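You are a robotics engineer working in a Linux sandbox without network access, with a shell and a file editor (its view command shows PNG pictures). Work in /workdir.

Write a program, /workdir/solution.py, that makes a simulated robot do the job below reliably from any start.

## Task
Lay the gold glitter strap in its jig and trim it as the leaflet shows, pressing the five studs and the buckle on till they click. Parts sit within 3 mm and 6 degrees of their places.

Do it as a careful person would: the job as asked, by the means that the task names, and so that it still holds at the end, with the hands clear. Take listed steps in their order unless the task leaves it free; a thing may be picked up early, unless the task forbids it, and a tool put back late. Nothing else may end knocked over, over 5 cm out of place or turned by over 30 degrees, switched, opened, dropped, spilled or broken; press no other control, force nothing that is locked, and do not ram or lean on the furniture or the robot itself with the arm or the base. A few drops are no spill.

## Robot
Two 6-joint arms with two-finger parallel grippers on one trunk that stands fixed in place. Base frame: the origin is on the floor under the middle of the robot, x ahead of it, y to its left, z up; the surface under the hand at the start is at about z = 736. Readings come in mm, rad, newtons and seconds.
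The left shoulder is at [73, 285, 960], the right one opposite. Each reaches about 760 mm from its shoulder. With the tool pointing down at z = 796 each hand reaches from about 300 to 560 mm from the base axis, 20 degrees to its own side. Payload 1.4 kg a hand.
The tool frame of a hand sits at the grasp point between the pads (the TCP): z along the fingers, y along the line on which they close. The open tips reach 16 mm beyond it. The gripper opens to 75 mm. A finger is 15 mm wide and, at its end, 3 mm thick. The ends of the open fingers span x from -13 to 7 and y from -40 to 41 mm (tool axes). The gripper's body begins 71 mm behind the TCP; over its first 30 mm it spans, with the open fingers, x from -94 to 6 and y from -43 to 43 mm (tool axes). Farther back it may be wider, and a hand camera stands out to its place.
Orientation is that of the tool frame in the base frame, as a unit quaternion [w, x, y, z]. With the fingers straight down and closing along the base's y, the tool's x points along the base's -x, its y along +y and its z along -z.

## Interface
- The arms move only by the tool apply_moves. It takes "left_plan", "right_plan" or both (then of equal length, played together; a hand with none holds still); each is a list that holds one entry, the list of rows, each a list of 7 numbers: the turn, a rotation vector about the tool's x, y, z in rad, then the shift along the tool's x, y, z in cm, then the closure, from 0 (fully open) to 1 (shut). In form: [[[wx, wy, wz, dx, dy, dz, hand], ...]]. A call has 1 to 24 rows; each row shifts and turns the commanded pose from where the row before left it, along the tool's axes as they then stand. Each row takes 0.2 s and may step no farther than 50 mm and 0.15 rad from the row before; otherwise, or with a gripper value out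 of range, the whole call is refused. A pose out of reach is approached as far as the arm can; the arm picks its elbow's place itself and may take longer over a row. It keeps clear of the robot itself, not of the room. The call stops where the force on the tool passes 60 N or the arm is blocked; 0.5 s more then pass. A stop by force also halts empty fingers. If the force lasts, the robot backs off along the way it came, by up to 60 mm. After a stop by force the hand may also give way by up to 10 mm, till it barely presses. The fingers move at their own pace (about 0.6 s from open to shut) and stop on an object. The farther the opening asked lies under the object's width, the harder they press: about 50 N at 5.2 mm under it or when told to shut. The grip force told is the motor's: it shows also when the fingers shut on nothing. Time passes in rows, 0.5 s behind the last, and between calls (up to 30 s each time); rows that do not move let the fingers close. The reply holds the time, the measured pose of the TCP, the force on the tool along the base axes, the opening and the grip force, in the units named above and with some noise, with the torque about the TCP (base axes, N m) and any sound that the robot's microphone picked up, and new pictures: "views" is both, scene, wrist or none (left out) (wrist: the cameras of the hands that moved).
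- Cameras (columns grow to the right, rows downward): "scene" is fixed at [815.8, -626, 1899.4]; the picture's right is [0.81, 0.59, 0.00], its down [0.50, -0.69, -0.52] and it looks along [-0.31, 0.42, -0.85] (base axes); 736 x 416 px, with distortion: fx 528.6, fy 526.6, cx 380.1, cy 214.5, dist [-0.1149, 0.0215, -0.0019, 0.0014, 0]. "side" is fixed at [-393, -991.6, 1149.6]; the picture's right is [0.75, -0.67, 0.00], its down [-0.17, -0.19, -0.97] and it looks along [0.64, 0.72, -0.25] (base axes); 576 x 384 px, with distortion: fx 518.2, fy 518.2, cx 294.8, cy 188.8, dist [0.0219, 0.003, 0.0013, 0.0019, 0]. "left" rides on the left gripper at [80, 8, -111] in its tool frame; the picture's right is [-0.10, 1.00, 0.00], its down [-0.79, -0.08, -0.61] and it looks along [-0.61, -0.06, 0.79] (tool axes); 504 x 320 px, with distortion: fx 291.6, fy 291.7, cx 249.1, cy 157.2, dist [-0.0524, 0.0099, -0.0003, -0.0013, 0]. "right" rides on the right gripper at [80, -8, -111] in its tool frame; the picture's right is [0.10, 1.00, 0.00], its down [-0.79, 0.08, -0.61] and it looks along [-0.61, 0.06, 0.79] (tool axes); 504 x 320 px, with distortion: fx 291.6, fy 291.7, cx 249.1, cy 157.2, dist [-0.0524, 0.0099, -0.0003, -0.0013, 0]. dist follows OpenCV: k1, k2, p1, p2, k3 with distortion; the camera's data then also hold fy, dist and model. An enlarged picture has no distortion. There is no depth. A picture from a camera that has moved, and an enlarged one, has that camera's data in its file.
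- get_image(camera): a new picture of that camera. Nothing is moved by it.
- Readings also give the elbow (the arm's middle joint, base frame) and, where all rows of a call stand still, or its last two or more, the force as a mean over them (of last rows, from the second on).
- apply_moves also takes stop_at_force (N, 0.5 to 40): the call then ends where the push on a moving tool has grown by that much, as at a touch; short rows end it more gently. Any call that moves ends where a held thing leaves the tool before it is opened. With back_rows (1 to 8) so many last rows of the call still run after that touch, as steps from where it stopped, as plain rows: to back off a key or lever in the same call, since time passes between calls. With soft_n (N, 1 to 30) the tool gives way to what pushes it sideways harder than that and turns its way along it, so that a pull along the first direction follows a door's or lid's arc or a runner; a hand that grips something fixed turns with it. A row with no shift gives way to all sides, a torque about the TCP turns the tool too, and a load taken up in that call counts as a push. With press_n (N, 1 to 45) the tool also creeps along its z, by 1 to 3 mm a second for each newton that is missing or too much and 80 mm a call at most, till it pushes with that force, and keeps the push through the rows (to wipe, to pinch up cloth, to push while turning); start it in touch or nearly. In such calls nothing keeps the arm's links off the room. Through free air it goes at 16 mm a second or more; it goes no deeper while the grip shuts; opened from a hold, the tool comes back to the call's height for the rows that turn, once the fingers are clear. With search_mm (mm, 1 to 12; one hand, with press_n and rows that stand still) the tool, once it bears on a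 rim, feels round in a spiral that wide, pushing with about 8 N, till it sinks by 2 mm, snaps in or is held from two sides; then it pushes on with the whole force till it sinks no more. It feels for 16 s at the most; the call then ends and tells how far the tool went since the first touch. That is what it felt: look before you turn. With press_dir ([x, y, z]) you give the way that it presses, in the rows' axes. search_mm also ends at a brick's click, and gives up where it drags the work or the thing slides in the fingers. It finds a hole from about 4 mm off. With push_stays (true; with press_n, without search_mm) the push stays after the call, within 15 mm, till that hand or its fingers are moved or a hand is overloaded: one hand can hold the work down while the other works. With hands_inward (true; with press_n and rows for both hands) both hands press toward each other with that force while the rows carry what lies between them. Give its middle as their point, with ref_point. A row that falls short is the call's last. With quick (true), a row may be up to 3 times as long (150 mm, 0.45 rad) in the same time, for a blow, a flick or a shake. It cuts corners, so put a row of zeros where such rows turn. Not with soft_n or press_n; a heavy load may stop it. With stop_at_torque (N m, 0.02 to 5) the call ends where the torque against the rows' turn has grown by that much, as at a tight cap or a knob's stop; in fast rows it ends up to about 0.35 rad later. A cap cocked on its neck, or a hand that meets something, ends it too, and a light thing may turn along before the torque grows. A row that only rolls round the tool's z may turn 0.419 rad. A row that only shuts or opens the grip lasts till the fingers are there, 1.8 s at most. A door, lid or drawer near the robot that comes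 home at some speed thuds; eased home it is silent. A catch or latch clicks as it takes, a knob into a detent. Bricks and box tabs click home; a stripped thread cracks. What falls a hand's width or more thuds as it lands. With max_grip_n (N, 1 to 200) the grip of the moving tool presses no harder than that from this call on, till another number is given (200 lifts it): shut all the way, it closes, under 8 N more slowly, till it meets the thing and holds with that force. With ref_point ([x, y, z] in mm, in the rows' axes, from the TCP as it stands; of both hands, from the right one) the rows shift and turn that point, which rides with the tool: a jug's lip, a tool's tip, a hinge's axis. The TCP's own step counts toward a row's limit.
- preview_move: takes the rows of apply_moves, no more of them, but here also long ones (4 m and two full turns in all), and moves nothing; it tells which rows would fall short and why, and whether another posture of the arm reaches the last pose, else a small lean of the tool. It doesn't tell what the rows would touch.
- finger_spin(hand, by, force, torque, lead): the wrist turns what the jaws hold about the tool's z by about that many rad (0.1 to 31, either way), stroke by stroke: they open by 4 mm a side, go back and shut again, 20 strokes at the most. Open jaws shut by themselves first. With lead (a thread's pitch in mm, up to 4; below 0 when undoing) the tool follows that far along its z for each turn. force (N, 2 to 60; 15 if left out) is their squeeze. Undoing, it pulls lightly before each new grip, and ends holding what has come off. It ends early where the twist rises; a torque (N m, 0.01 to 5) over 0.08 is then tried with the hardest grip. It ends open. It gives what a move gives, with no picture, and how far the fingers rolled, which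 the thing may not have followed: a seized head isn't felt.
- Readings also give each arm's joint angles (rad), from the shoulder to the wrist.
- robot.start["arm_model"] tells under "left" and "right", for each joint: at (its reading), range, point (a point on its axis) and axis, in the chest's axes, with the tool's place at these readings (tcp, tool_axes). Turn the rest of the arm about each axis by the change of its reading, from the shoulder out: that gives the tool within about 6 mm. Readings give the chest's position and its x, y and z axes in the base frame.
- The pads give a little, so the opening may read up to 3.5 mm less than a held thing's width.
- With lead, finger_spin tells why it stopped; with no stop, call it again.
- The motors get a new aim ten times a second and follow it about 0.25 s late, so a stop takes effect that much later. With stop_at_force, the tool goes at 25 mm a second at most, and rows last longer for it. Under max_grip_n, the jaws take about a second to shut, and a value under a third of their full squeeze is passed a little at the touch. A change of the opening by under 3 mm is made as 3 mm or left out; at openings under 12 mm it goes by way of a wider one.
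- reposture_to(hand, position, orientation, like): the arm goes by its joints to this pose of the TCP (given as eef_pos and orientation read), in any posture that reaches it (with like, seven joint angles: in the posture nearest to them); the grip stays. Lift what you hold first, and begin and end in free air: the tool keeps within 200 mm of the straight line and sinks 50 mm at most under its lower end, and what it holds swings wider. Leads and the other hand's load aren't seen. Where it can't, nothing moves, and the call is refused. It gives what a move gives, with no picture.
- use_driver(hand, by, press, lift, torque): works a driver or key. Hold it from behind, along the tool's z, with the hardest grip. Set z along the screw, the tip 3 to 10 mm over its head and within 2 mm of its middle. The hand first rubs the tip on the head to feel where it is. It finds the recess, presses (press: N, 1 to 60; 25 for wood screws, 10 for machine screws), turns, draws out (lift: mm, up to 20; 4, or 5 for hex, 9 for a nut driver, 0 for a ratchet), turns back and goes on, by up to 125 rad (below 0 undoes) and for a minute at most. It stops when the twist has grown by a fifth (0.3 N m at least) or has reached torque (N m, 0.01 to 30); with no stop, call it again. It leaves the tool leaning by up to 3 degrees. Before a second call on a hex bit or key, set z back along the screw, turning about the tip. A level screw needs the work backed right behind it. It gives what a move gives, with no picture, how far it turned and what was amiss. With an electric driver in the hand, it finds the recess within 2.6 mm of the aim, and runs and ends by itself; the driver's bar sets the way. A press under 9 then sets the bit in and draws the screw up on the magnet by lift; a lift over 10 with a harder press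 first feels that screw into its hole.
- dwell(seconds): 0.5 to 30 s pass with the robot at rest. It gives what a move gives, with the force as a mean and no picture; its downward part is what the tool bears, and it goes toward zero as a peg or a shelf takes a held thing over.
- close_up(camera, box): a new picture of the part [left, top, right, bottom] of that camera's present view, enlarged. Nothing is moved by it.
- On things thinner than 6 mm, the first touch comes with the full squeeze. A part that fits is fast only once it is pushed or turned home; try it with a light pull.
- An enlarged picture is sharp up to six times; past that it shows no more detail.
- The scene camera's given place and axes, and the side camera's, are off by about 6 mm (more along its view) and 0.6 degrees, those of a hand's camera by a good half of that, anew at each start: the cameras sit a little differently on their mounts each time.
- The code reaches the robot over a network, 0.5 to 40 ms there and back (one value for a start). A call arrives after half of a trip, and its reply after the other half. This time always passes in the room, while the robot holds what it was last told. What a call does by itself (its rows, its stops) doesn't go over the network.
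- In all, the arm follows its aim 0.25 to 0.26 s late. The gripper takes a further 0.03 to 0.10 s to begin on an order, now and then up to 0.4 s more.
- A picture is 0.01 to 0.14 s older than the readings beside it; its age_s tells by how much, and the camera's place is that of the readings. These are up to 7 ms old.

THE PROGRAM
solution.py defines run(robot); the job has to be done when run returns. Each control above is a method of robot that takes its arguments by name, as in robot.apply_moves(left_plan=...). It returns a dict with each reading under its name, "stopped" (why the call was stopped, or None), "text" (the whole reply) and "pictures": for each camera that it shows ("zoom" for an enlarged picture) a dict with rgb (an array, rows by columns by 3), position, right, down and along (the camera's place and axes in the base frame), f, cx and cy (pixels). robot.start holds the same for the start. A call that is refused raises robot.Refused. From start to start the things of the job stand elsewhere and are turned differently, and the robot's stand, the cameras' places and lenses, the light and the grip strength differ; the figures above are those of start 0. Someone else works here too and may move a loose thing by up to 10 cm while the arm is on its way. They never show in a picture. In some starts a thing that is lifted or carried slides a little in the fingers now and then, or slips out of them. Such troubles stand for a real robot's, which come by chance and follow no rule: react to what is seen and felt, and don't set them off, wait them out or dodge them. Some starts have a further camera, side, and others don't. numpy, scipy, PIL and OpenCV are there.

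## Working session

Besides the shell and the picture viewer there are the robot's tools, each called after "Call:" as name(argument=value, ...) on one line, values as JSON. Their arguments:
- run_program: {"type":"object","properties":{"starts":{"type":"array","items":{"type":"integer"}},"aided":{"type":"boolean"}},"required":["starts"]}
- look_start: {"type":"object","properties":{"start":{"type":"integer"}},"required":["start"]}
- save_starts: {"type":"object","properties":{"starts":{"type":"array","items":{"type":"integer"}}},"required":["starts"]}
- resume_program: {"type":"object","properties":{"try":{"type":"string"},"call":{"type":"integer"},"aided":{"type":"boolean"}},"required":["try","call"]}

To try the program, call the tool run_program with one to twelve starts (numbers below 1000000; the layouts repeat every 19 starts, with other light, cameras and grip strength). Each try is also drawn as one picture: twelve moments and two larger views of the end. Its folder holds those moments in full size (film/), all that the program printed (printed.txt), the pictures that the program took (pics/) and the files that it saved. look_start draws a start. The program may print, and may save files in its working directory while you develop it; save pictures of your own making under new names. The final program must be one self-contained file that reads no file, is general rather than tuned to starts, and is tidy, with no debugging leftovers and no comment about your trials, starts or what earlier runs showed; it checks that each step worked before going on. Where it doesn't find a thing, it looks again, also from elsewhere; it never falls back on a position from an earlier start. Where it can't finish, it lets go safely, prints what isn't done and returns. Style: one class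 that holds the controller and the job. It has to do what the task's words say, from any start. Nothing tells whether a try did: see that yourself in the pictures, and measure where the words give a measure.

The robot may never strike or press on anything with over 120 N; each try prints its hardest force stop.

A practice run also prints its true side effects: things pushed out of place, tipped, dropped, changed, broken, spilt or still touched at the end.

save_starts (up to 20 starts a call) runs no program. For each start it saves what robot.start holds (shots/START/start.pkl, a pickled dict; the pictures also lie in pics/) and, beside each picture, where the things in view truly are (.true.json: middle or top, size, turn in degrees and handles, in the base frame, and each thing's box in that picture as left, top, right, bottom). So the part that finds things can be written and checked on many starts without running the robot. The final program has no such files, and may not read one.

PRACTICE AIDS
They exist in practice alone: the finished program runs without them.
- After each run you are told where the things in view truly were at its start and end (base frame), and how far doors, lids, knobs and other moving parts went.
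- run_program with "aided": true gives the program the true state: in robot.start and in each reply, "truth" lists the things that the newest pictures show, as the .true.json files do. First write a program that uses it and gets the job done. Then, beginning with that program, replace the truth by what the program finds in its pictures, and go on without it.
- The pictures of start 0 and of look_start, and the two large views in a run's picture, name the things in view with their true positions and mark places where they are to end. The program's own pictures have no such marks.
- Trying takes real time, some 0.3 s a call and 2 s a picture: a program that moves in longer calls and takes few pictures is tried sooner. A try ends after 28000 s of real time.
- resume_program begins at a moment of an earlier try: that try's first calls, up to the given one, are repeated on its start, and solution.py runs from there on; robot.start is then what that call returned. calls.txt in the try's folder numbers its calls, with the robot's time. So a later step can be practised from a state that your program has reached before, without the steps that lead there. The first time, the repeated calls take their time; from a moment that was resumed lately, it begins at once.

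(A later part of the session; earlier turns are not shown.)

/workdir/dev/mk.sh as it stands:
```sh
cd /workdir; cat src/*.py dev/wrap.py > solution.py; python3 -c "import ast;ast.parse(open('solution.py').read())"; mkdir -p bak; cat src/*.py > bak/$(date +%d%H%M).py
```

Call:
run_program(starts=[130,131,132,133,134,135,136,137,138,139,140,141], aided=false)

```text
start 130: the program ran to its end; ended at 885 s after 700 calls; force stops 0; side effects: none; picture: runs/052_start130/film.png
truly, at the start (base frame, mm): glitter strap middle [543.0, 146.0, 767.0], turned 99.0 degrees; large petal ring middle [475.0, -358.0, 742.0], turned -74.0 degrees; small petal ring middle [286.0, -412.0, 742.0], turned -136.0 degrees; yellow bead stud middle [332.0, -39.0, 744.0], turned 19.0 degrees; teal jewel stud middle [390.0, -104.0, 744.0], turned -36.0 degrees; teal jewel stud middle [424.0, -173.0, 744.0], turned 132.0 degrees; red jewel stud middle [551.0, -418.0, 744.0], turned -20.0 degrees; red jewel stud middle [587.0, -334.0, 744.0], turned -15.0 degrees; trim buckle middle [333.0, -272.0, 742.0], turned -171.0 degrees; strap leaflet middle [700.0, -50.0, 868.0], turned -91.0 degrees
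truly, at the end (base frame, mm): glitter strap middle [476.0, -84.0, 771.0], turned -93.0 degrees; large petal ring middle [476.0, -97.0, 767.0], turned 85.0 degrees; small petal ring middle [475.0, -97.0, 774.0], turned 56.0 degrees; yellow bead stud middle [475.0, -97.0, 784.0], turned 37.0 degrees; teal jewel stud middle [473.0, -134.0, 769.0], turned -17.0 degrees; teal jewel stud middle [478.0, -60.0, 769.0], turned 73.0 degrees; red jewel stud middle [479.0, -38.0, 769.0], turned 171.0 degrees; red jewel stud middle [472.0, -156.0, 769.0], turned -32.0 degrees; trim buckle middle [481.0, -3.0, 767.0], turned -94.0 degrees
Done: the strap lies in its jig with all its trims on.

start 131: the program ran to its end; ended at 965 s after 657 calls; force stops 0; side effects: none; picture: runs/052_start131/film.png
truly, at the start (base frame, mm): glitter strap middle [461.0, 294.0, 762.0], turned -172.0 degrees; large petal ring middle [494.0, -121.0, 740.0], turned -167.0 degrees; small petal ring middle [548.0, 139.0, 740.0], turned -7.0 degrees; yellow bead stud middle [641.0, -123.0, 743.0], turned 166.0 degrees; teal jewel stud middle [369.0, 51.0, 743.0], turned -159.0 degrees; teal jewel stud middle [494.0, -236.0, 743.0], turned -157.0 degrees; red jewel stud middle [543.0, 8.0, 743.0], turned 48.0 degrees; red jewel stud middle [396.0, -180.0, 743.0], turned -119.0 degrees; trim buckle middle [612.0, -76.0, 740.0], turned -103.0 degrees; strap leaflet middle [726.0, 191.0, 879.0], turned -88.0 degrees
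truly, at the end (base frame, mm): glitter strap middle [476.0, 92.0, 772.0], turned -90.0 degrees; large petal ring middle [477.0, 77.0, 767.0], turned -150.0 degrees; small petal ring middle [476.0, 78.0, 775.0], turned 0.0 degrees; yellow bead stud middle [476.0, 78.0, 786.0], turned -43.0 degrees; teal jewel stud middle [476.0, 118.0, 770.0], turned 41.0 degrees; teal jewel stud middle [476.0, 37.0, 770.0], turned 1.0 degrees; red jewel stud middle [476.0, 142.0, 770.0], turned -122.0 degrees; red jewel stud middle [476.0, 13.0, 770.0], turned 161.0 degrees; trim buckle middle [476.0, 180.0, 767.0], turned -90.0 degrees
Done: the strap lies in its jig with all its trims on.

start 132: the program ran to its end; ended at 851 s after 604 calls; force stops 0; side effects: none; picture: runs/052_start132/film.png
truly, at the start (base frame, mm): glitter strap middle [291.0, 285.0, 747.0], turned -49.0 degrees; large petal ring middle [479.0, -37.0, 734.0], turned -147.0 degrees; small petal ring middle [495.0, -214.0, 734.0], turned -95.0 degrees; yellow bead stud middle [382.0, -105.0, 737.0], turned 54.0 degrees; teal jewel stud middle [345.0, -9.0, 737.0], turned -26.0 degrees; teal jewel stud middle [308.0, -280.0, 737.0], turned -106.0 degrees; red jewel stud middle [266.0, -15.0, 737.0], turned 22.0 degrees; red jewel stud middle [282.0, -53.0, 737.0], turned -170.0 degrees; trim buckle middle [251.0, 108.0, 734.0], turned -136.0 degrees; strap leaflet middle [601.0, 132.0, 870.0], turned -78.0 degrees
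truly, at the end (base frame, mm): glitter strap middle [399.0, 35.0, 765.0], turned -76.0 degrees; large petal ring middle [402.0, 22.0, 761.0], turned -135.0 degrees; small petal ring middle [402.0, 21.0, 769.0], turned 134.0 degrees; yellow bead stud middle [402.0, 22.0, 779.0], turned -137.0 degrees; teal jewel stud middle [411.0, -17.0, 763.0], turned -3.0 degrees; teal jewel stud middle [393.0, 60.0, 763.0], turned 96.0 degrees; red jewel stud middle [387.0, 83.0, 763.0], turned 151.0 degrees; red jewel stud middle [417.0, -40.0, 763.0], turned 20.0 degrees; trim buckle middle [378.0, 119.0, 761.0], turned -77.0 degrees
Trouble with the first red stud: the arm can't follow its path
Done: the strap lies in its jig with all its trims on.

start 133: the program ran to its end; ended at 828 s after 608 calls; force stops 0; side effects: none; picture: runs/052_start133/film.png
truly, at the start (base frame, mm): glitter strap middle [456.0, 164.0, 766.0], turned -51.0 degrees; large petal ring middle [585.0, -230.0, 740.0], turned -120.0 degrees; small petal ring middle [369.0, -210.0, 740.0], turned -180.0 degrees; yellow bead stud middle [401.0, -350.0, 742.0], turned 142.0 degrees; teal jewel stud middle [313.0, -299.0, 742.0], turned 145.0 degrees; teal jewel stud middle [369.0, -416.0, 742.0], turned 88.0 degrees; red jewel stud middle [472.0, -377.0, 742.0], turned -174.0 degrees; red jewel stud middle [583.0, -356.0, 742.0], turned 6.0 degrees; trim buckle middle [418.0, -104.0, 740.0], turned -54.0 degrees
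truly, at the end (base frame, mm): glitter strap middle [503.0, -69.0, 773.0], turned -98.0 degrees; large petal ring middle [501.0, -84.0, 768.0], turned -98.0 degrees; small petal ring middle [501.0, -85.0, 777.0], turned 112.0 degrees; yellow bead stud middle [501.0, -84.0, 788.0], turned 14.0 degrees; teal jewel stud middle [495.0, -126.0, 771.0], turned 140.0 degrees; teal jewel stud middle [507.0, -42.0, 771.0], turned -71.0 degrees; red jewel stud middle [510.0, -17.0, 771.0], turned 169.0 degrees; red jewel stud middle [491.0, -151.0, 771.0], turned -163.0 degrees; trim buckle middle [516.0, 23.0, 768.0], turned -98.0 degrees
Done: the strap lies in its jig with all its trims on.

start 134: the program ran to its end; ended at 1103 s after 839 calls; force stops 0; side effects: none; picture: runs/052_start134/film.png
truly, at the start (base frame, mm): glitter strap middle [439.0, 232.0, 768.0], turned 64.0 degrees; large petal ring middle [599.0, 191.0, 752.0], turned 150.0 degrees; small petal ring middle [546.0, 14.0, 752.0], turned 59.0 degrees; yellow bead stud middle [397.0, 51.0, 755.0], turned 139.0 degrees; teal jewel stud middle [307.0, -104.0, 755.0], turned 139.0 degrees; teal jewel stud middle [601.0, -16.0, 755.0], turned 151.0 degrees; red jewel stud middle [426.0, -132.0, 755.0], turned 47.0 degrees; red jewel stud middle [626.0, 90.0, 755.0], turned 167.0 degrees; trim buckle middle [399.0, -58.0, 752.0], turned 13.0 degrees; strap leaflet middle [762.0, 112.0, 879.0], turned -100.0 degrees
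truly, at the end (base frame, mm): glitter strap middle [519.0, 204.0, 785.0], turned -100.0 degrees; large petal ring middle [517.0, 190.0, 780.0], turned -159.0 degrees; small petal ring middle [517.0, 190.0, 788.0], turned -67.0 degrees; yellow bead stud middle [517.0, 189.0, 799.0], turned -168.0 degrees; teal jewel stud middle [510.0, 149.0, 782.0], turned 5.0 degrees; teal jewel stud middle [524.0, 230.0, 782.0], turned 20.0 degrees; red jewel stud middle [528.0, 254.0, 782.0], turned -105.0 degrees; red jewel stud middle [506.0, 125.0, 782.0], turned -175.0 degrees; trim buckle middle [534.0, 293.0, 780.0], turned -99.0 degrees
Trouble with the first teal stud: the first teal stud doesn't click
Done: the strap lies in its jig with all its trims on.

start 135: the program ran to its end; ended at 1071 s after 736 calls; force stops 0; side effects: none; picture: runs/052_start135/film.png
truly, at the start (base frame, mm): glitter strap middle [412.0, 291.0, 768.0], turned 168.0 degrees; large petal ring middle [398.0, 100.0, 750.0], turned -150.0 degrees; small petal ring middle [469.0, -270.0, 750.0], turned -167.0 degrees; yellow bead stud middle [659.0, -161.0, 753.0], turned 168.0 degrees; teal jewel stud middle [329.0, 37.0, 753.0], turned -37.0 degrees; teal jewel stud middle [566.0, -164.0, 753.0], turned 95.0 degrees; red jewel stud middle [367.0, -110.0, 753.0], turned 21.0 degrees; red jewel stud middle [318.0, -25.0, 753.0], turned 158.0 degrees; trim buckle middle [480.0, -144.0, 750.0], turned -70.0 degrees; strap leaflet middle [710.0, 194.0, 873.0], turned -92.0 degrees
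truly, at the end (base frame, mm): glitter strap middle [498.0, 87.0, 782.0], turned -92.0 degrees; large petal ring middle [497.0, 73.0, 777.0], turned 149.0 degrees; small petal ring middle [497.0, 73.0, 785.0], turned 0.0 degrees; yellow bead stud middle [497.0, 73.0, 795.0], turned 179.0 degrees; teal jewel stud middle [499.0, 113.0, 779.0], turned 152.0 degrees; teal jewel stud middle [495.0, 34.0, 779.0], turned 178.0 degrees; red jewel stud middle [494.0, 10.0, 779.0], turned 45.0 degrees; red jewel stud middle [500.0, 136.0, 779.0], turned -112.0 degrees; trim buckle middle [501.0, 174.0, 777.0], turned 87.0 degrees
Done: the strap lies in its jig with all its trims on.

start 136: the program ran to its end; ended at 819 s after 612 calls; force stops 0; side effects: none; picture: runs/052_start136/film.png
truly, at the start (base frame, mm): glitter strap middle [460.0, 139.0, 769.0], turned 65.0 degrees; large petal ring middle [389.0, -112.0, 748.0], turned -125.0 degrees; small petal ring middle [561.0, -252.0, 748.0], turned -132.0 degrees; yellow bead stud middle [331.0, -64.0, 751.0], turned -168.0 degrees; teal jewel stud middle [543.0, -143.0, 751.0], turned -68.0 degrees; teal jewel stud middle [369.0, -471.0, 751.0], turned -167.0 degrees; red jewel stud middle [514.0, -482.0, 751.0], turned -16.0 degrees; red jewel stud middle [486.0, -444.0, 751.0], turned 34.0 degrees; trim buckle middle [536.0, -368.0, 748.0], turned -62.0 degrees; strap leaflet middle [727.0, -197.0, 882.0], turned -97.0 degrees
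truly, at the end (base frame, mm): glitter strap middle [487.0, -130.0, 778.0], turned -96.0 degrees; large petal ring middle [486.0, -143.0, 774.0], turned -156.0 degrees; small petal ring middle [486.0, -143.0, 781.0], turned 53.0 degrees; yellow bead stud middle [485.0, -143.0, 792.0], turned -148.0 degrees; teal jewel stud middle [481.0, -181.0, 776.0], turned -29.0 degrees; teal jewel stud middle [489.0, -105.0, 776.0], turned 51.0 degrees; red jewel stud middle [491.0, -83.0, 776.0], turned 14.0 degrees; red jewel stud middle [479.0, -203.0, 776.0], turned -124.0 degrees; trim buckle middle [495.0, -47.0, 774.0], turned 84.0 degrees
Done: the strap lies in its jig with all its trims on.

start 137: the program ran to its end; ended at 882 s after 614 calls; force stops 0; side effects: none; picture: runs/052_start137/film.png
truly, at the start (base frame, mm): glitter strap middle [435.0, 357.0, 756.0], turned -145.0 degrees; large petal ring middle [304.0, -239.0, 746.0], turned 162.0 degrees; small petal ring middle [327.0, -178.0, 746.0], turned -168.0 degrees; yellow bead stud middle [516.0, -98.0, 748.0], turned 180.0 degrees; teal jewel stud middle [449.0, -235.0, 748.0], turned 131.0 degrees; teal jewel stud middle [281.0, -87.0, 748.0], turned 23.0 degrees; red jewel stud middle [390.0, -223.0, 748.0], turned 31.0 degrees; red jewel stud middle [606.0, -328.0, 748.0], turned -168.0 degrees; trim buckle middle [512.0, -283.0, 746.0], turned -164.0 degrees; strap leaflet middle [680.0, -28.0, 873.0], turned -104.0 degrees
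truly, at the end (base frame, mm): glitter strap middle [447.0, 28.0, 778.0], turned -101.0 degrees; large petal ring middle [444.0, 14.0, 773.0], turned -101.0 degrees; small petal ring middle [444.0, 14.0, 782.0], turned -11.0 degrees; yellow bead stud middle [444.0, 14.0, 793.0], turned 37.0 degrees; teal jewel stud middle [436.0, -27.0, 776.0], turned 110.0 degrees; teal jewel stud middle [452.0, 54.0, 776.0], turned 119.0 degrees; red jewel stud middle [457.0, 78.0, 776.0], turned -126.0 degrees; red jewel stud middle [431.0, -51.0, 776.0], turned -117.0 degrees; trim buckle middle [465.0, 117.0, 773.0], turned -101.0 degrees
Done: the strap lies in its jig with all its trims on.

start 138: the program ran to its end; ended at 754 s after 576 calls; force stops 0; side effects: none; picture: runs/052_start138/film.png
truly, at the start (base frame, mm): glitter strap middle [341.0, -100.0, 756.0], turned 81.0 degrees; large petal ring middle [399.0, -233.0, 746.0], turned 62.0 degrees; small petal ring middle [424.0, -78.0, 746.0], turned -60.0 degrees; yellow bead stud middle [372.0, -156.0, 748.0], turned 131.0 degrees; teal jewel stud middle [383.0, -121.0, 748.0], turned 57.0 degrees; teal jewel stud middle [479.0, -230.0, 748.0], turned -142.0 degrees; red jewel stud middle [524.0, -460.0, 748.0], turned -58.0 degrees; red jewel stud middle [555.0, -227.0, 748.0], turned -122.0 degrees; trim buckle middle [398.0, -16.0, 746.0], turned -14.0 degrees
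truly, at the end (base frame, mm): glitter strap middle [506.0, -68.0, 778.0], turned -86.0 degrees; large petal ring middle [507.0, -81.0, 774.0], turned -145.0 degrees; small petal ring middle [507.0, -82.0, 782.0], turned 123.0 degrees; yellow bead stud middle [507.0, -82.0, 793.0], turned -19.0 degrees; teal jewel stud middle [504.0, -41.0, 776.0], turned -153.0 degrees; teal jewel stud middle [510.0, -123.0, 776.0], turned -102.0 degrees; red jewel stud middle [512.0, -148.0, 776.0], turned 160.0 degrees; red jewel stud middle [502.0, -17.0, 776.0], turned -101.0 degrees; trim buckle middle [499.0, 22.0, 774.0], turned 95.0 degrees
Done: the strap lies in its jig with all its trims on.

start 139: the program ran to its end; ended at 841 s after 628 calls; force stops 0; side effects: none; picture: runs/052_start139/film.png
truly, at the start (base frame, mm): glitter strap middle [569.0, 206.0, 753.0], turned 70.0 degrees; large petal ring middle [581.0, -10.0, 741.0], turned -144.0 degrees; small petal ring middle [349.0, -292.0, 741.0], turned -11.0 degrees; yellow bead stud middle [482.0, -359.0, 743.0], turned -4.0 degrees; teal jewel stud middle [540.0, -129.0, 743.0], turned -122.0 degrees; teal jewel stud middle [353.0, 25.0, 743.0], turned -81.0 degrees; red jewel stud middle [313.0, -367.0, 743.0], turned -27.0 degrees; red jewel stud middle [550.0, -258.0, 743.0], turned -102.0 degrees; trim buckle middle [556.0, -199.0, 741.0], turned -165.0 degrees; strap leaflet middle [708.0, -194.0, 869.0], turned -101.0 degrees
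truly, at the end (base frame, mm): glitter strap middle [477.0, -107.0, 772.0], turned -100.0 degrees; large petal ring middle [474.0, -121.0, 768.0], turned 140.0 degrees; small petal ring middle [474.0, -121.0, 776.0], turned 50.0 degrees; yellow bead stud middle [474.0, -121.0, 786.0], turned 103.0 degrees; teal jewel stud middle [468.0, -160.0, 770.0], turned -109.0 degrees; teal jewel stud middle [481.0, -82.0, 770.0], turned -129.0 degrees; red jewel stud middle [464.0, -184.0, 770.0], turned -4.0 degrees; red jewel stud middle [485.0, -58.0, 770.0], turned 109.0 degrees; trim buckle middle [491.0, -20.0, 768.0], turned 81.0 degrees
Done: the strap lies in its jig with all its trims on.

start 140: the program ran to its end; ended at 910 s after 618 calls; force stops 0; side effects: none; picture: runs/052_start140/film.png
truly, at the start (base frame, mm): glitter strap middle [452.0, 228.0, 752.0], turned -15.0 degrees; large petal ring middle [538.0, -11.0, 743.0], turned 109.0 degrees; small petal ring middle [322.0, -171.0, 743.0], turned -24.0 degrees; yellow bead stud middle [293.0, -107.0, 745.0], turned 155.0 degrees; teal jewel stud middle [365.0, -33.0, 745.0], turned 67.0 degrees; teal jewel stud middle [398.0, 59.0, 745.0], turned -58.0 degrees; red jewel stud middle [317.0, -308.0, 745.0], turned 34.0 degrees; red jewel stud middle [303.0, 49.0, 745.0], turned -58.0 degrees; trim buckle middle [399.0, -259.0, 743.0], turned -11.0 degrees
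truly, at the end (base frame, mm): glitter strap middle [460.0, 46.0, 773.0], turned -96.0 degrees; large petal ring middle [458.0, 33.0, 769.0], turned 85.0 degrees; small petal ring middle [459.0, 33.0, 776.0], turned -3.0 degrees; yellow bead stud middle [459.0, 32.0, 786.0], turned 156.0 degrees; teal jewel stud middle [462.0, 70.0, 771.0], turned -102.0 degrees; teal jewel stud middle [455.0, -5.0, 771.0], turned 91.0 degrees; red jewel stud middle [453.0, -28.0, 771.0], turned -65.0 degrees; red jewel stud middle [464.0, 93.0, 771.0], turned -99.0 degrees; trim buckle middle [468.0, 129.0, 769.0], turned -95.0 degrees
Done: the strap lies in its jig with all its trims on.

start 141: the program ran to its end; ended at 746 s after 539 calls; force stops 0; side effects: none; picture: runs/052_start141/film.png
truly, at the start (base frame, mm): glitter strap middle [391.0, 173.0, 768.0], turned -60.0 degrees; large petal ring middle [229.0, -218.0, 752.0], turned -103.0 degrees; small petal ring middle [233.0, -139.0, 752.0], turned 78.0 degrees; yellow bead stud middle [250.0, -51.0, 754.0], turned -96.0 degrees; teal jewel stud middle [257.0, -353.0, 754.0], turned 145.0 degrees; teal jewel stud middle [411.0, -139.0, 754.0], turned -151.0 degrees; red jewel stud middle [284.0, -223.0, 754.0], turned -122.0 degrees; red jewel stud middle [427.0, -97.0, 754.0], turned 15.0 degrees; trim buckle middle [341.0, -238.0, 752.0], turned -79.0 degrees; strap leaflet middle [614.0, -28.0, 887.0], turned -99.0 degrees
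truly, at the end (base frame, mm): glitter strap middle [361.0, -23.0, 783.0], turned -97.0 degrees; large petal ring middle [360.0, -38.0, 778.0], turned 83.0 degrees; small petal ring middle [360.0, -37.0, 786.0], turned -127.0 degrees; yellow bead stud middle [359.0, -37.0, 797.0], turned -19.0 degrees; teal jewel stud middle [364.0, 2.0, 781.0], turned -47.0 degrees; teal jewel stud middle [355.0, -77.0, 781.0], turned 179.0 degrees; red jewel stud middle [366.0, 26.0, 781.0], turned -62.0 degrees; red jewel stud middle [352.0, -100.0, 781.0], turned -45.0 degrees; trim buckle middle [371.0, 63.0, 779.0], turned -97.0 degrees
Done: the strap lies in its jig with all its trims on.
```

View /workdir/runs/052_start134/film.png

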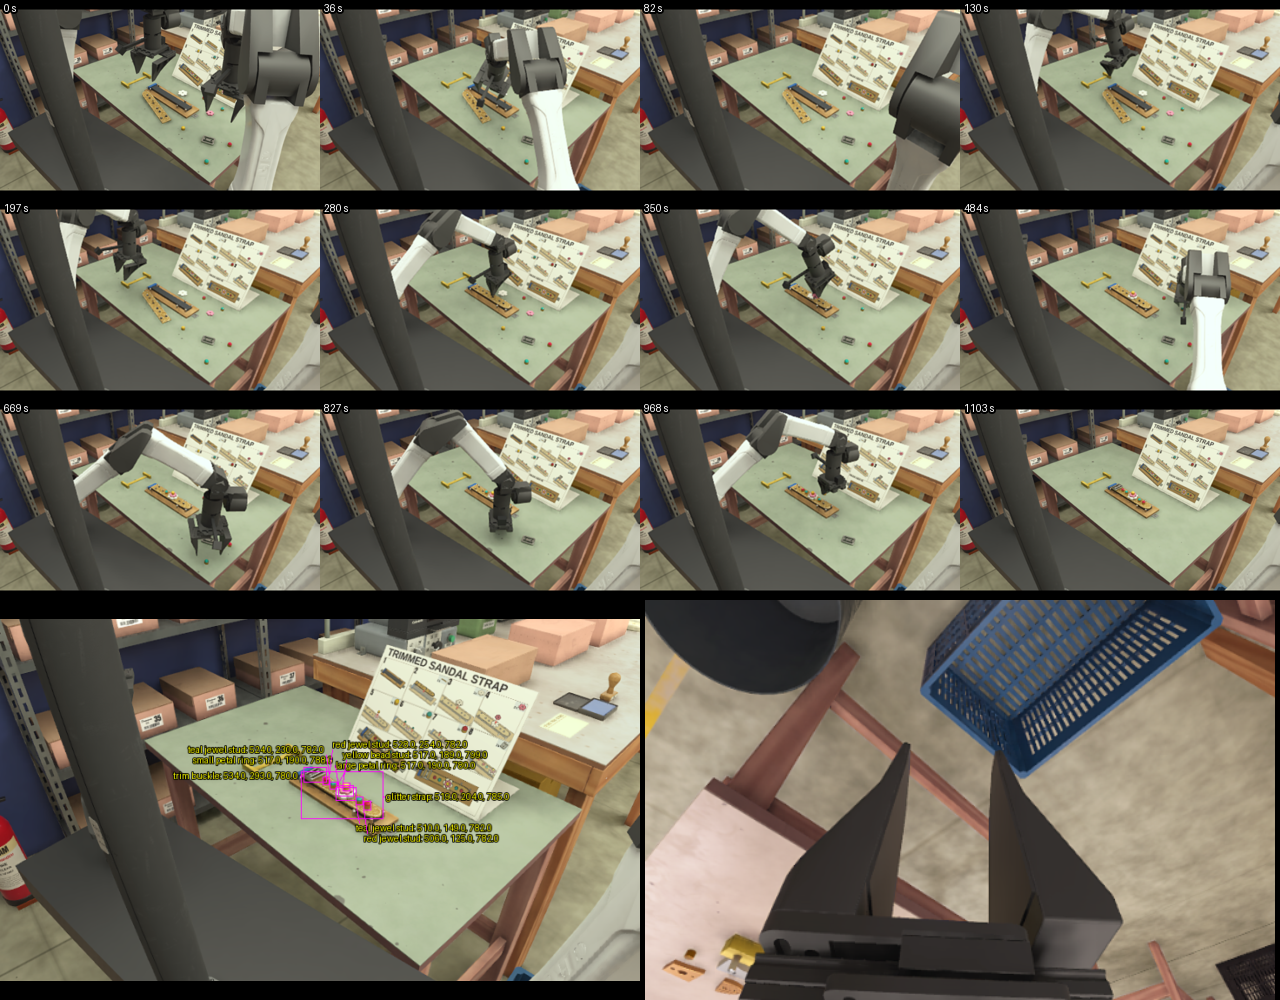

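```bash
cd /workdir; ls runs/052_start134; sed -n '400,404p' runs/052_start134/calls.txt | cut -c1-250; grep -c . runs/052_start134/calls.txt; grep -i "snap\|pop" runs/052_start134/calls.txt | cut -c1-200 | head
```

```text
calls.txt
film
film.png
pics
printed.txt
solution.py
400 564.6 s close_up
401 565.6 s apply_moves
402 568.5 s apply_moves
403 568.6 s close_up
404 572.2 s apply_moves
839
```

```bash
cd /workdir && sh dev/mk.sh
```

```text
(no output)
```

Call:
run_program(starts=[134,142,143,144,145,146,147,148,149,150,151,152], aided=true)

```text
start 134: the program ran to its end; ended at 1022 s after 765 calls; force stops 0; side effects: none; picture: runs/053_start134/film.png
truly, at the start (base frame, mm): glitter strap middle [439.0, 232.0, 768.0], turned 64.0 degrees; large petal ring middle [599.0, 191.0, 752.0], turned 150.0 degrees; small petal ring middle [546.0, 14.0, 752.0], turned 59.0 degrees; yellow bead stud middle [397.0, 51.0, 755.0], turned 139.0 degrees; teal jewel stud middle [307.0, -104.0, 755.0], turned 139.0 degrees; teal jewel stud middle [601.0, -16.0, 755.0], turned 151.0 degrees; red jewel stud middle [426.0, -132.0, 755.0], turned 47.0 degrees; red jewel stud middle [626.0, 90.0, 755.0], turned 167.0 degrees; trim buckle middle [399.0, -58.0, 752.0], turned 13.0 degrees; strap leaflet middle [762.0, 112.0, 879.0], turned -100.0 degrees
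truly, at the end (base frame, mm): glitter strap middle [519.0, 206.0, 785.0], turned -100.0 degrees; large petal ring middle [517.0, 191.0, 780.0], turned -158.0 degrees; small petal ring middle [517.0, 191.0, 788.0], turned -68.0 degrees; yellow bead stud middle [517.0, 191.0, 799.0], turned -167.0 degrees; teal jewel stud middle [510.0, 151.0, 782.0], turned 12.0 degrees; teal jewel stud middle [524.0, 232.0, 782.0], turned -151.0 degrees; red jewel stud middle [528.0, 256.0, 782.0], turned -114.0 degrees; red jewel stud middle [506.0, 126.0, 782.0], turned -179.0 degrees; trim buckle middle [535.0, 294.0, 780.0], turned 80.0 degrees
Trouble with the first teal stud: the first teal stud doesn't click
Done: the strap lies in its jig with all its trims on.
[0l [0l p1 [1l p1 [2l [2l p2 [3l p1 snap F33 [4r [4l p1 F48 TOP50 BACK snap TOP38 BAD4 [5l p3 F50 snap TOP27 BAD5 [6r [6l p1 snap F40 [7l [7l p1 F50 snap TOP36 BAD7 [8l p1 snap F29 BACK yaws [2.0, 2.0, 0.0] leaf err [-1.  8.] moved 0.0 | real 1122 cpu 103

start 142: the program ran to its end; ended at 871 s after 622 calls; force stops 0; side effects: none; picture: runs/053_start142/film.png
truly, at the start (base frame, mm): glitter strap middle [356.0, 206.0, 757.0], turned 91.0 degrees; large petal ring middle [397.0, -76.0, 744.0], turned 38.0 degrees; small petal ring middle [495.0, -156.0, 744.0], turned 29.0 degrees; yellow bead stud middle [289.0, 159.0, 746.0], turned -141.0 degrees; teal jewel stud middle [323.0, -181.0, 746.0], turned -60.0 degrees; teal jewel stud middle [499.0, 303.0, 746.0], turned 113.0 degrees; red jewel stud middle [551.0, -71.0, 746.0], turned 142.0 degrees; red jewel stud middle [486.0, -105.0, 746.0], turned -174.0 degrees; trim buckle middle [390.0, 86.0, 744.0], turned 70.0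 degrees; strap leaflet middle [664.0, 272.0, 878.0], turned -79.0 degrees
truly, at the end (base frame, mm): glitter strap middle [447.0, 196.0, 775.0], turned -83.0 degrees; large petal ring middle [449.0, 182.0, 770.0], turned 97.0 degrees; small petal ring middle [449.0, 182.0, 778.0], turned 128.0 degrees; yellow bead stud middle [449.0, 182.0, 789.0], turned -81.0 degrees; teal jewel stud middle [444.0, 221.0, 773.0], turned 122.0 degrees; teal jewel stud middle [454.0, 144.0, 773.0], turned -79.0 degrees; red jewel stud middle [441.0, 244.0, 773.0], turned 152.0 degrees; red jewel stud middle [457.0, 120.0, 773.0], turned 178.0 degrees; trim buckle middle [436.0, 281.0, 770.0], turned 98.0 degrees
Done: the strap lies in its jig with all its trims on.
[0l p1 [1l p4 [2r [2l p2 [3l p3 snap F29 [4l p4 snap F18 [5l p1 snap F19 [6r [6l p1 snap F19 [7r [7l p1 snap F27 [8l p2 snap F39 BACK yaws [0.0, 1.0, 1.0] leaf err [3. 1.] moved 0.0 | real 871 cpu 94

start 143: the program ran to its end; ended at 755 s after 542 calls; force stops 0; side effects: none; picture: runs/053_start143/film.png
truly, at the start (base frame, mm): glitter strap middle [322.0, 225.0, 768.0], turned -142.0 degrees; large petal ring middle [278.0, -56.0, 747.0], turned 115.0 degrees; small petal ring middle [251.0, -165.0, 747.0], turned -94.0 degrees; yellow bead stud middle [370.0, -302.0, 749.0], turned 40.0 degrees; teal jewel stud middle [460.0, -111.0, 749.0], turned 155.0 degrees; teal jewel stud middle [559.0, -287.0, 749.0], turned -100.0 degrees; red jewel stud middle [362.0, -209.0, 749.0], turned 143.0 degrees; red jewel stud middle [444.0, -157.0, 749.0], turned 158.0 degrees; trim buckle middle [277.0, 182.0, 747.0], turned -44.0 degrees; strap leaflet middle [616.0, 57.0, 882.0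], turned -92.0 degrees
truly, at the end (base frame, mm): glitter strap middle [380.0, 33.0, 779.0], turned -84.0 degrees; large petal ring middle [381.0, 19.0, 774.0], turned 155.0 degrees; small petal ring middle [382.0, 19.0, 783.0], turned -175.0 degrees; yellow bead stud middle [381.0, 18.0, 794.0], turned 140.0 degrees; teal jewel stud middle [386.0, -23.0, 777.0], turned -26.0 degrees; teal jewel stud middle [377.0, 59.0, 777.0], turned -80.0 degrees; red jewel stud middle [388.0, -47.0, 777.0], turned -35.0 degrees; red jewel stud middle [374.0, 83.0, 777.0], turned 158.0 degrees; trim buckle middle [370.0, 122.0, 775.0], turned -84.0 degrees
Done: the strap lies in its jig with all its trims on.
[0l p1 FIND [1l p1 [2r p2 [3r p1 snap F22 [4r p1 snap F28 [5r p1 snap F18 [6r p1 snap F29 [7r p1 snap F28 [8l p3 snap F11 BACK yaws [-1.0, -1.0, 0.0] leaf err [2. 5.] moved 0.0 | real 806 cpu 92

start 144: the program ran to its end; ended at 738 s after 550 calls; force stops 0; side effects: none; picture: runs/053_start144/film.png
truly, at the start (base frame, mm): glitter strap middle [270.0, 237.0, 770.0], turned 136.0 degrees; large petal ring middle [455.0, 119.0, 748.0], turned -151.0 degrees; small petal ring middle [307.0, -295.0, 748.0], turned 176.0 degrees; yellow bead stud middle [438.0, -170.0, 750.0], turned 165.0 degrees; teal jewel stud middle [327.0, 21.0, 750.0], turned 133.0 degrees; teal jewel stud middle [507.0, -55.0, 750.0], turned -87.0 degrees; red jewel stud middle [282.0, -75.0, 750.0], turned 148.0 degrees; red jewel stud middle [340.0, -165.0, 750.0], turned -134.0 degrees; trim buckle middle [456.0, -57.0, 748.0], turned 144.0 degrees; strap leaflet middle [652.0, -49.0, 886.0], turned -88.0 degrees
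truly, at the end (base frame, mm): glitter strap middle [386.0, -23.0, 780.0], turned -88.0 degrees; large petal ring middle [387.0, -37.0, 775.0], turned 31.0 degrees; small petal ring middle [386.0, -37.0, 783.0], turned 121.0 degrees; yellow bead stud middle [387.0, -37.0, 794.0], turned 46.0 degrees; teal jewel stud middle [386.0, 3.0, 777.0], turned 103.0 degrees; teal jewel stud middle [388.0, -77.0, 777.0], turned -67.0 degrees; red jewel stud middle [389.0, -101.0, 777.0], turned 29.0 degrees; red jewel stud middle [385.0, 27.0, 777.0], turned -45.0 degrees; trim buckle middle [384.0, 65.0, 775.0], turned 92.0 degrees
Done: the strap lies in its jig with all its trims on.
[0l [0l p2 [1l p1 [2r p2 [3r p1 snap F32 [4r p1 snap F18 [5r p1 snap F36 [6r p3 snap F34 [7r p1 snap F29 [8r p2 snap F34 BACK yaws [-1.0, -1.0, 0.0] leaf err [-3.  5.] moved 0.0 | real 780 cpu 90

start 145: the program ran to its end; ended at 945 s after 673 calls; force stops 0; side effects: none; picture: runs/053_start145/film.png
truly, at the start (base frame, mm): glitter strap middle [423.0, -14.0, 744.0], turned -67.0 degrees; large petal ring middle [577.0, 30.0, 734.0], turned -129.0 degrees; small petal ring middle [554.0, -155.0, 734.0], turned 150.0 degrees; yellow bead stud middle [594.0, -62.0, 737.0], turned -154.0 degrees; teal jewel stud middle [332.0, -14.0, 737.0], turned -127.0 degrees; teal jewel stud middle [337.0, -61.0, 737.0], turned 126.0 degrees; red jewel stud middle [434.0, 124.0, 737.0], turned 138.0 degrees; red jewel stud middle [449.0, 4.0, 737.0], turned -43.0 degrees; trim buckle middle [552.0, 175.0, 734.0], turned 83.0 degrees
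truly, at the end (base frame, mm): glitter strap middle [489.0, 90.0, 765.0], turned -79.0 degrees; large petal ring middle [491.0, 77.0, 760.0], turned 159.0 degrees; small petal ring middle [491.0, 77.0, 768.0], turned -171.0 degrees; yellow bead stud middle [491.0, 77.0, 778.0], turned -163.0 degrees; teal jewel stud middle [499.0, 39.0, 762.0], turned 116.0 degrees; teal jewel stud middle [484.0, 114.0, 762.0], turned -175.0 degrees; red jewel stud middle [503.0, 17.0, 762.0], turned 67.0 degrees; red jewel stud middle [480.0, 136.0, 762.0], turned 140.0 degrees; trim buckle middle [473.0, 171.0, 760.0], turned -79.0 degrees
Done: the strap lies in its jig with all its trims on.
[0l p1 [1l [1l p4 [2r [2l p2 [3r [3l p1 snap F22 [4l p3 snap F22 [5l p2 snap F27 [6l p2 snap F22 [7l p3 snap F29 [8l p1 snap F22 BACK yaws [-2.0, -2.0, 0.0] leaf err [-1.  4.] moved 0.0 | real 944 cpu 97

start 146: the program ran to its end; ended at 795 s after 591 calls; force stops 0; side effects: none; picture: runs/053_start146/film.png
truly, at the start (base frame, mm): glitter strap middle [443.0, 235.0, 771.0], turned -175.0 degrees; large petal ring middle [341.0, -155.0, 747.0], turned 98.0 degrees; small petal ring middle [337.0, -286.0, 747.0], turned 90.0 degrees; yellow bead stud middle [316.0, -13.0, 749.0], turned 118.0 degrees; teal jewel stud middle [385.0, -331.0, 749.0], turned 16.0 degrees; teal jewel stud middle [453.0, -139.0, 749.0], turned 102.0 degrees; red jewel stud middle [451.0, -37.0, 749.0], turned 99.0 degrees; red jewel stud middle [515.0, -414.0, 749.0], turned -123.0 degrees; trim buckle middle [350.0, -222.0, 747.0], turned 5.0 degrees; strap leaflet middle [640.0, -57.0, 873.0], turned -94.0 degrees
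truly, at the end (base frame, mm): glitter strap middle [391.0, -41.0, 777.0], turned -86.0 degrees; large petal ring middle [393.0, -53.0, 772.0], turned 94.0 degrees; small petal ring middle [392.0, -54.0, 780.0], turned -177.0 degrees; yellow bead stud middle [392.0, -54.0, 790.0], turned 70.0 degrees; teal jewel stud middle [395.0, -91.0, 775.0], turned 124.0 degrees; teal jewel stud middle [389.0, -17.0, 775.0], turned -157.0 degrees; red jewel stud middle [388.0, 5.0, 775.0], turned -69.0 degrees; red jewel stud middle [397.0, -113.0, 775.0], turned -89.0 degrees; trim buckle middle [385.0, 41.0, 772.0], turned 94.0 degrees
Done: the strap lies in its jig with all its trims on.
[0l p1 [1r p1 [2r p1 [3r p1 snap F28 [4r p6 snap F28 [5r p5 F53 snap TOP28 BAD5 [6r p5 F51 snap TOP30 BAD6 [7r p1 snap F30 [8r p1 snap F20 BACK yaws [0.0, -1.0, 0.0] leaf err [4. 7.] moved 0.0 | real 959 cpu 95

start 147: the program ran to its end; ended at 1472 s after 1130 calls; force stops 0; side effects: none; picture: runs/053_start147/film.png
truly, at the start (base frame, mm): glitter strap middle [502.0, 340.0, 743.0], turned 29.0 degrees; large petal ring middle [355.0, -321.0, 734.0], turned -18.0 degrees; small petal ring middle [361.0, -237.0, 734.0], turned -68.0 degrees; yellow bead stud middle [554.0, -97.0, 736.0], turned -49.0 degrees; teal jewel stud middle [589.0, -99.0, 736.0], turned 113.0 degrees; teal jewel stud middle [468.0, -211.0, 736.0], turned 132.0 degrees; red jewel stud middle [405.0, 150.0, 736.0], turned -162.0 degrees; red jewel stud middle [587.0, -194.0, 736.0], turned -104.0 degrees; trim buckle middle [342.0, -159.0, 734.0], turned 124.0 degrees
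truly, at the end (base frame, mm): glitter strap middle [506.0, 5.0, 763.0], turned -96.0 degrees; large petal ring middle [504.0, -8.0, 759.0], turned -157.0 degrees; small petal ring middle [504.0, -8.0, 766.0], turned -124.0 degrees; yellow bead stud middle [504.0, -8.0, 776.0], turned 177.0 degrees; teal jewel stud middle [509.0, 29.0, 761.0], turned -152.0 degrees; teal jewel stud middle [500.0, -45.0, 761.0], turned -57.0 degrees; red jewel stud middle [498.0, -67.0, 761.0], turned -12.0 degrees; red jewel stud middle [511.0, 51.0, 761.0], turned -107.0 degrees; trim buckle middle [515.0, 86.0, 759.0], turned -97.0 degrees
Trouble with the first teal stud: the first teal stud doesn't click
Trouble with the first teal stud: the first teal stud doesn't click
Trouble with the first red stud: the first red stud doesn't click
Trouble with the buckle: the seat of the buckle isn't seen
Done: the strap lies in its jig with all its trims on.
[0l p2 [1r p2 [2r p2 [3r p10 F48 snap TOP40 BAD3 [4r [4l p6 F49 TOP47 BACK TOP49 BACK snap TOP47 BAD4 [5r p2 F47 snap TOP44 BAD5 [6r [6l p1 F48 TOP49 BACK snap TOP47 BAD6 [7l [7r p1 F49 snap TOP37 BAD7 [8l p1 BACK [8l p3 snap F20 BAD2 BAD1 BACK yaws [-1.0, 2.0, -1.0] leaf err [4. 1.] moved 0.0 | real 1470 cpu 130

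start 148: the program ran to its end; ended at 1030 s after 726 calls; force stops 0; side effects: none; picture: runs/053_start148/film.png
truly, at the start (base frame, mm): glitter strap middle [309.0, 80.0, 761.0], turned -40.0 degrees; large petal ring middle [545.0, -160.0, 740.0], turned -138.0 degrees; small petal ring middle [382.0, -157.0, 740.0], turned 126.0 degrees; yellow bead stud middle [316.0, 57.0, 743.0], turned -45.0 degrees; teal jewel stud middle [480.0, -125.0, 743.0], turned -148.0 degrees; teal jewel stud middle [475.0, -207.0, 743.0], turned 4.0 degrees; red jewel stud middle [570.0, -63.0, 743.0], turned 126.0 degrees; red jewel stud middle [454.0, -252.0, 743.0], turned 16.0 degrees; trim buckle middle [479.0, 124.0, 740.0], turned -147.0 degrees; strap leaflet middle [561.0, 283.0, 860.0], turned -54.0 degrees
truly, at the end (base frame, mm): glitter strap middle [404.0, 93.0, 774.0], turned -57.0 degrees; large petal ring middle [412.0, 79.0, 769.0], turned -116.0 degrees; small petal ring middle [412.0, 79.0, 778.0], turned 154.0 degrees; yellow bead stud middle [412.0, 80.0, 789.0], turned -45.0 degrees; teal jewel stud middle [436.0, 44.0, 772.0], turned -157.0 degrees; teal jewel stud middle [388.0, 116.0, 772.0], turned -36.0 degrees; red jewel stud middle [450.0, 22.0, 772.0], turned -85.0 degrees; red jewel stud middle [374.0, 138.0, 772.0], turned -106.0 degrees; trim buckle middle [352.0, 172.0, 769.0], turned -57.0 degrees
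Trouble with the strap: the strap isn't seen in the hand
Trouble with the strap: the strap isn't seen in the hand
Done: the strap lies in its jig with all its trims on.
[0l p-2 BACK BACK [0l [0l p1 FIND [1r p1 [2r p1 [3l p1 snap F10 [4r [4l p2 snap F12 [5r p1 snap F12 [6r [6l p1 snap F12 [7r p4 snap F11 [8l p1 snap F35 BACK yaws [1.0, 1.0, 0.0] leaf err [-3.  8.] moved 0.0 | real 973 cpu 116

start 149: the program ran to its end; ended at 789 s after 555 calls; force stops 0; side effects: none; picture: runs/053_start149/film.png
truly, at the start (base frame, mm): glitter strap middle [543.0, 146.0, 767.0], turned 99.0 degrees; large petal ring middle [475.0, -358.0, 742.0], turned -74.0 degrees; small petal ring middle [287.0, -412.0, 742.0], turned -136.0 degrees; yellow bead stud middle [332.0, -39.0, 744.0], turned 19.0 degrees; teal jewel stud middle [391.0, -104.0, 744.0], turned -36.0 degrees; teal jewel stud middle [424.0, -173.0, 744.0], turned 132.0 degrees; red jewel stud middle [552.0, -418.0, 744.0], turned -19.0 degrees; red jewel stud middle [587.0, -334.0, 744.0], turned -15.0 degrees; trim buckle middle [333.0, -272.0, 742.0], turned -171.0 degrees; strap leaflet middle [700.0, -50.0, 868.0], turned -91.0 degrees
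truly, at the end (base frame, mm): glitter strap middle [475.0, -85.0, 771.0], turned -93.0 degrees; large petal ring middle [474.0, -98.0, 767.0], turned 87.0 degrees; small petal ring middle [474.0, -98.0, 774.0], turned 57.0 degrees; yellow bead stud middle [474.0, -98.0, 784.0], turned -31.0 degrees; teal jewel stud middle [476.0, -61.0, 769.0], turned -53.0 degrees; teal jewel stud middle [472.0, -135.0, 769.0], turned 73.0 degrees; red jewel stud middle [471.0, -158.0, 769.0], turned 172.0 degrees; red jewel stud middle [477.0, -39.0, 769.0], turned 94.0 degrees; trim buckle middle [479.0, -4.0, 767.0], turned 87.0 degrees
Done: the strap lies in its jig with all its trims on.
[0l [0r p1 [1r p2 [2r p2 [3r snap p2 F5 [4r p3 snap F12 [5r snap p1 F6 [6r snap p6 F5 [7r snap p1 F4 [8r p2 snap F11 BACK yaws [0.0, 0.0, 0.0] leaf err [0. 3.] moved 0.0 | real 811 cpu 91

start 150: the program ran to its end; ended at 1045 s after 730 calls; force stops 0; side effects: none; picture: runs/053_start150/film.png
truly, at the start (base frame, mm): glitter strap middle [461.0, 294.0, 762.0], turned -172.0 degrees; large petal ring middle [494.0, -121.0, 740.0], turned -167.0 degrees; small petal ring middle [548.0, 139.0, 740.0], turned -7.0 degrees; yellow bead stud middle [641.0, -123.0, 743.0], turned 166.0 degrees; teal jewel stud middle [369.0, 51.0, 743.0], turned -159.0 degrees; teal jewel stud middle [494.0, -236.0, 743.0], turned -157.0 degrees; red jewel stud middle [543.0, 8.0, 743.0], turned 48.0 degrees; red jewel stud middle [396.0, -180.0, 743.0], turned -119.0 degrees; trim buckle middle [612.0, -76.0, 740.0], turned -103.0 degrees
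truly, at the end (base frame, mm): glitter strap middle [477.0, 92.0, 772.0], turned -90.0 degrees; large petal ring middle [478.0, 78.0, 767.0], turned -90.0 degrees; small petal ring middle [478.0, 78.0, 775.0], turned -177.0 degrees; yellow bead stud middle [477.0, 78.0, 786.0], turned -41.0 degrees; teal jewel stud middle [477.0, 118.0, 770.0], turned -129.0 degrees; teal jewel stud middle [477.0, 38.0, 770.0], turned -17.0 degrees; red jewel stud middle [477.0, 13.0, 770.0], turned 30.0 degrees; red jewel stud middle [477.0, 142.0, 770.0], turned 99.0 degrees; trim buckle middle [477.0, 181.0, 767.0], turned -90.0 degrees
Trouble with the second teal stud: the arm can't follow its path
Trouble with the second red stud: the arm can't follow its path
Done: the strap lies in its jig with all its trims on.
[0l p1 [1r [1l p1 [2l p2 [3r [3l p1 snap F37 [4l p2 snap F30 [5r [5l p1 snap F32 BACK [6r [6l p2 snap F36 [7l p1 snap F38 BACK [8r [8l p1 snap F20 BACK yaws [0.0, 3.0, 0.0] leaf err [3. 4.] moved 0.0 | real 985 cpu 98

start 151: the program ran to its end; ended at 948 s after 628 calls; force stops 0; side effects: none; picture: runs/053_start151/film.png
truly, at the start (base frame, mm): glitter strap middle [292.0, 285.0, 747.0], turned -49.0 degrees; large petal ring middle [479.0, -38.0, 734.0], turned -147.0 degrees; small petal ring middle [495.0, -215.0, 734.0], turned -95.0 degrees; yellow bead stud middle [382.0, -105.0, 737.0], turned 54.0 degrees; teal jewel stud middle [345.0, -9.0, 737.0], turned -26.0 degrees; teal jewel stud middle [308.0, -280.0, 737.0], turned -106.0 degrees; red jewel stud middle [266.0, -15.0, 737.0], turned 22.0 degrees; red jewel stud middle [282.0, -53.0, 737.0], turned -170.0 degrees; trim buckle middle [251.0, 108.0, 734.0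], turned -136.0 degrees; strap leaflet middle [601.0, 132.0, 870.0], turned -78.0 degrees
truly, at the end (base frame, mm): glitter strap middle [398.0, 34.0, 765.0], turned -77.0 degrees; large petal ring middle [402.0, 20.0, 761.0], turned -138.0 degrees; small petal ring middle [401.0, 20.0, 769.0], turned -47.0 degrees; yellow bead stud middle [401.0, 20.0, 779.0], turned -135.0 degrees; teal jewel stud middle [393.0, 59.0, 763.0], turned 15.0 degrees; teal jewel stud middle [410.0, -18.0, 763.0], turned 44.0 degrees; red jewel stud middle [387.0, 82.0, 763.0], turned 10.0 degrees; red jewel stud middle [416.0, -41.0, 763.0], turned -118.0 degrees; trim buckle middle [379.0, 118.0, 761.0], turned -77.0 degrees
truly, parts that move: label printer power switch turns from 0 (shut) to 90 (open) degrees: -0 at the start, -0 to -0 on the way, -0 at the end
Done: the strap lies in its jig with all its trims on.
FIND [0l FIND [0l p1 [1r p4 [2r p1 [3l p4 snap F20 [4l p3 snap F20 [5r p2 snap F19 [6l p4 snap F19 [7r p2 snap F23 [8l p1 snap F21 BACK yaws [-1.0, 0.0, 0.0] leaf err [6. 3.] moved 0.0 | real 921 cpu 106

start 152: the program ran to its end; ended at 872 s after 635 calls; force stops 0; side effects: none; picture: runs/053_start152/film.png
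truly, at the start (base frame, mm): glitter strap middle [456.0, 163.0, 766.0], turned -51.0 degrees; large petal ring middle [585.0, -230.0, 740.0], turned -120.0 degrees; small petal ring middle [369.0, -210.0, 740.0], turned -180.0 degrees; yellow bead stud middle [401.0, -350.0, 742.0], turned 142.0 degrees; teal jewel stud middle [313.0, -299.0, 742.0], turned 145.0 degrees; teal jewel stud middle [369.0, -416.0, 742.0], turned 88.0 degrees; red jewel stud middle [472.0, -377.0, 742.0], turned -174.0 degrees; red jewel stud middle [583.0, -356.0, 742.0], turned 6.0 degrees; trim buckle middle [418.0, -104.0, 740.0], turned -54.0 degrees
truly, at the end (base frame, mm): glitter strap middle [503.0, -70.0, 773.0], turned -98.0 degrees; large petal ring middle [501.0, -84.0, 768.0], turned -98.0 degrees; small petal ring middle [501.0, -85.0, 777.0], turned -8.0 degrees; yellow bead stud middle [501.0, -85.0, 788.0], turned 174.0 degrees; teal jewel stud middle [507.0, -43.0, 771.0], turned -145.0 degrees; teal jewel stud middle [495.0, -127.0, 771.0], turned 87.0 degrees; red jewel stud middle [491.0, -152.0, 771.0], turned -133.0 degrees; red jewel stud middle [511.0, -17.0, 771.0], turned 84.0 degrees; trim buckle middle [517.0, 22.0, 768.0], turned -98.0 degrees
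Done: the strap lies in its jig with all its trims on.
[0l [0r p1 [1r p1 [2r p2 [3r p1 snap F10 [4r p4 snap F21 [5r p1 snap F20 [6r p3 snap F10 [7r p2 snap F10 [8r [8l p1 snap F29 BACK yaws [0.0, 0.0, 0.0] leaf err [2. 4.] moved 0.0 | real 859 cpu 92
```

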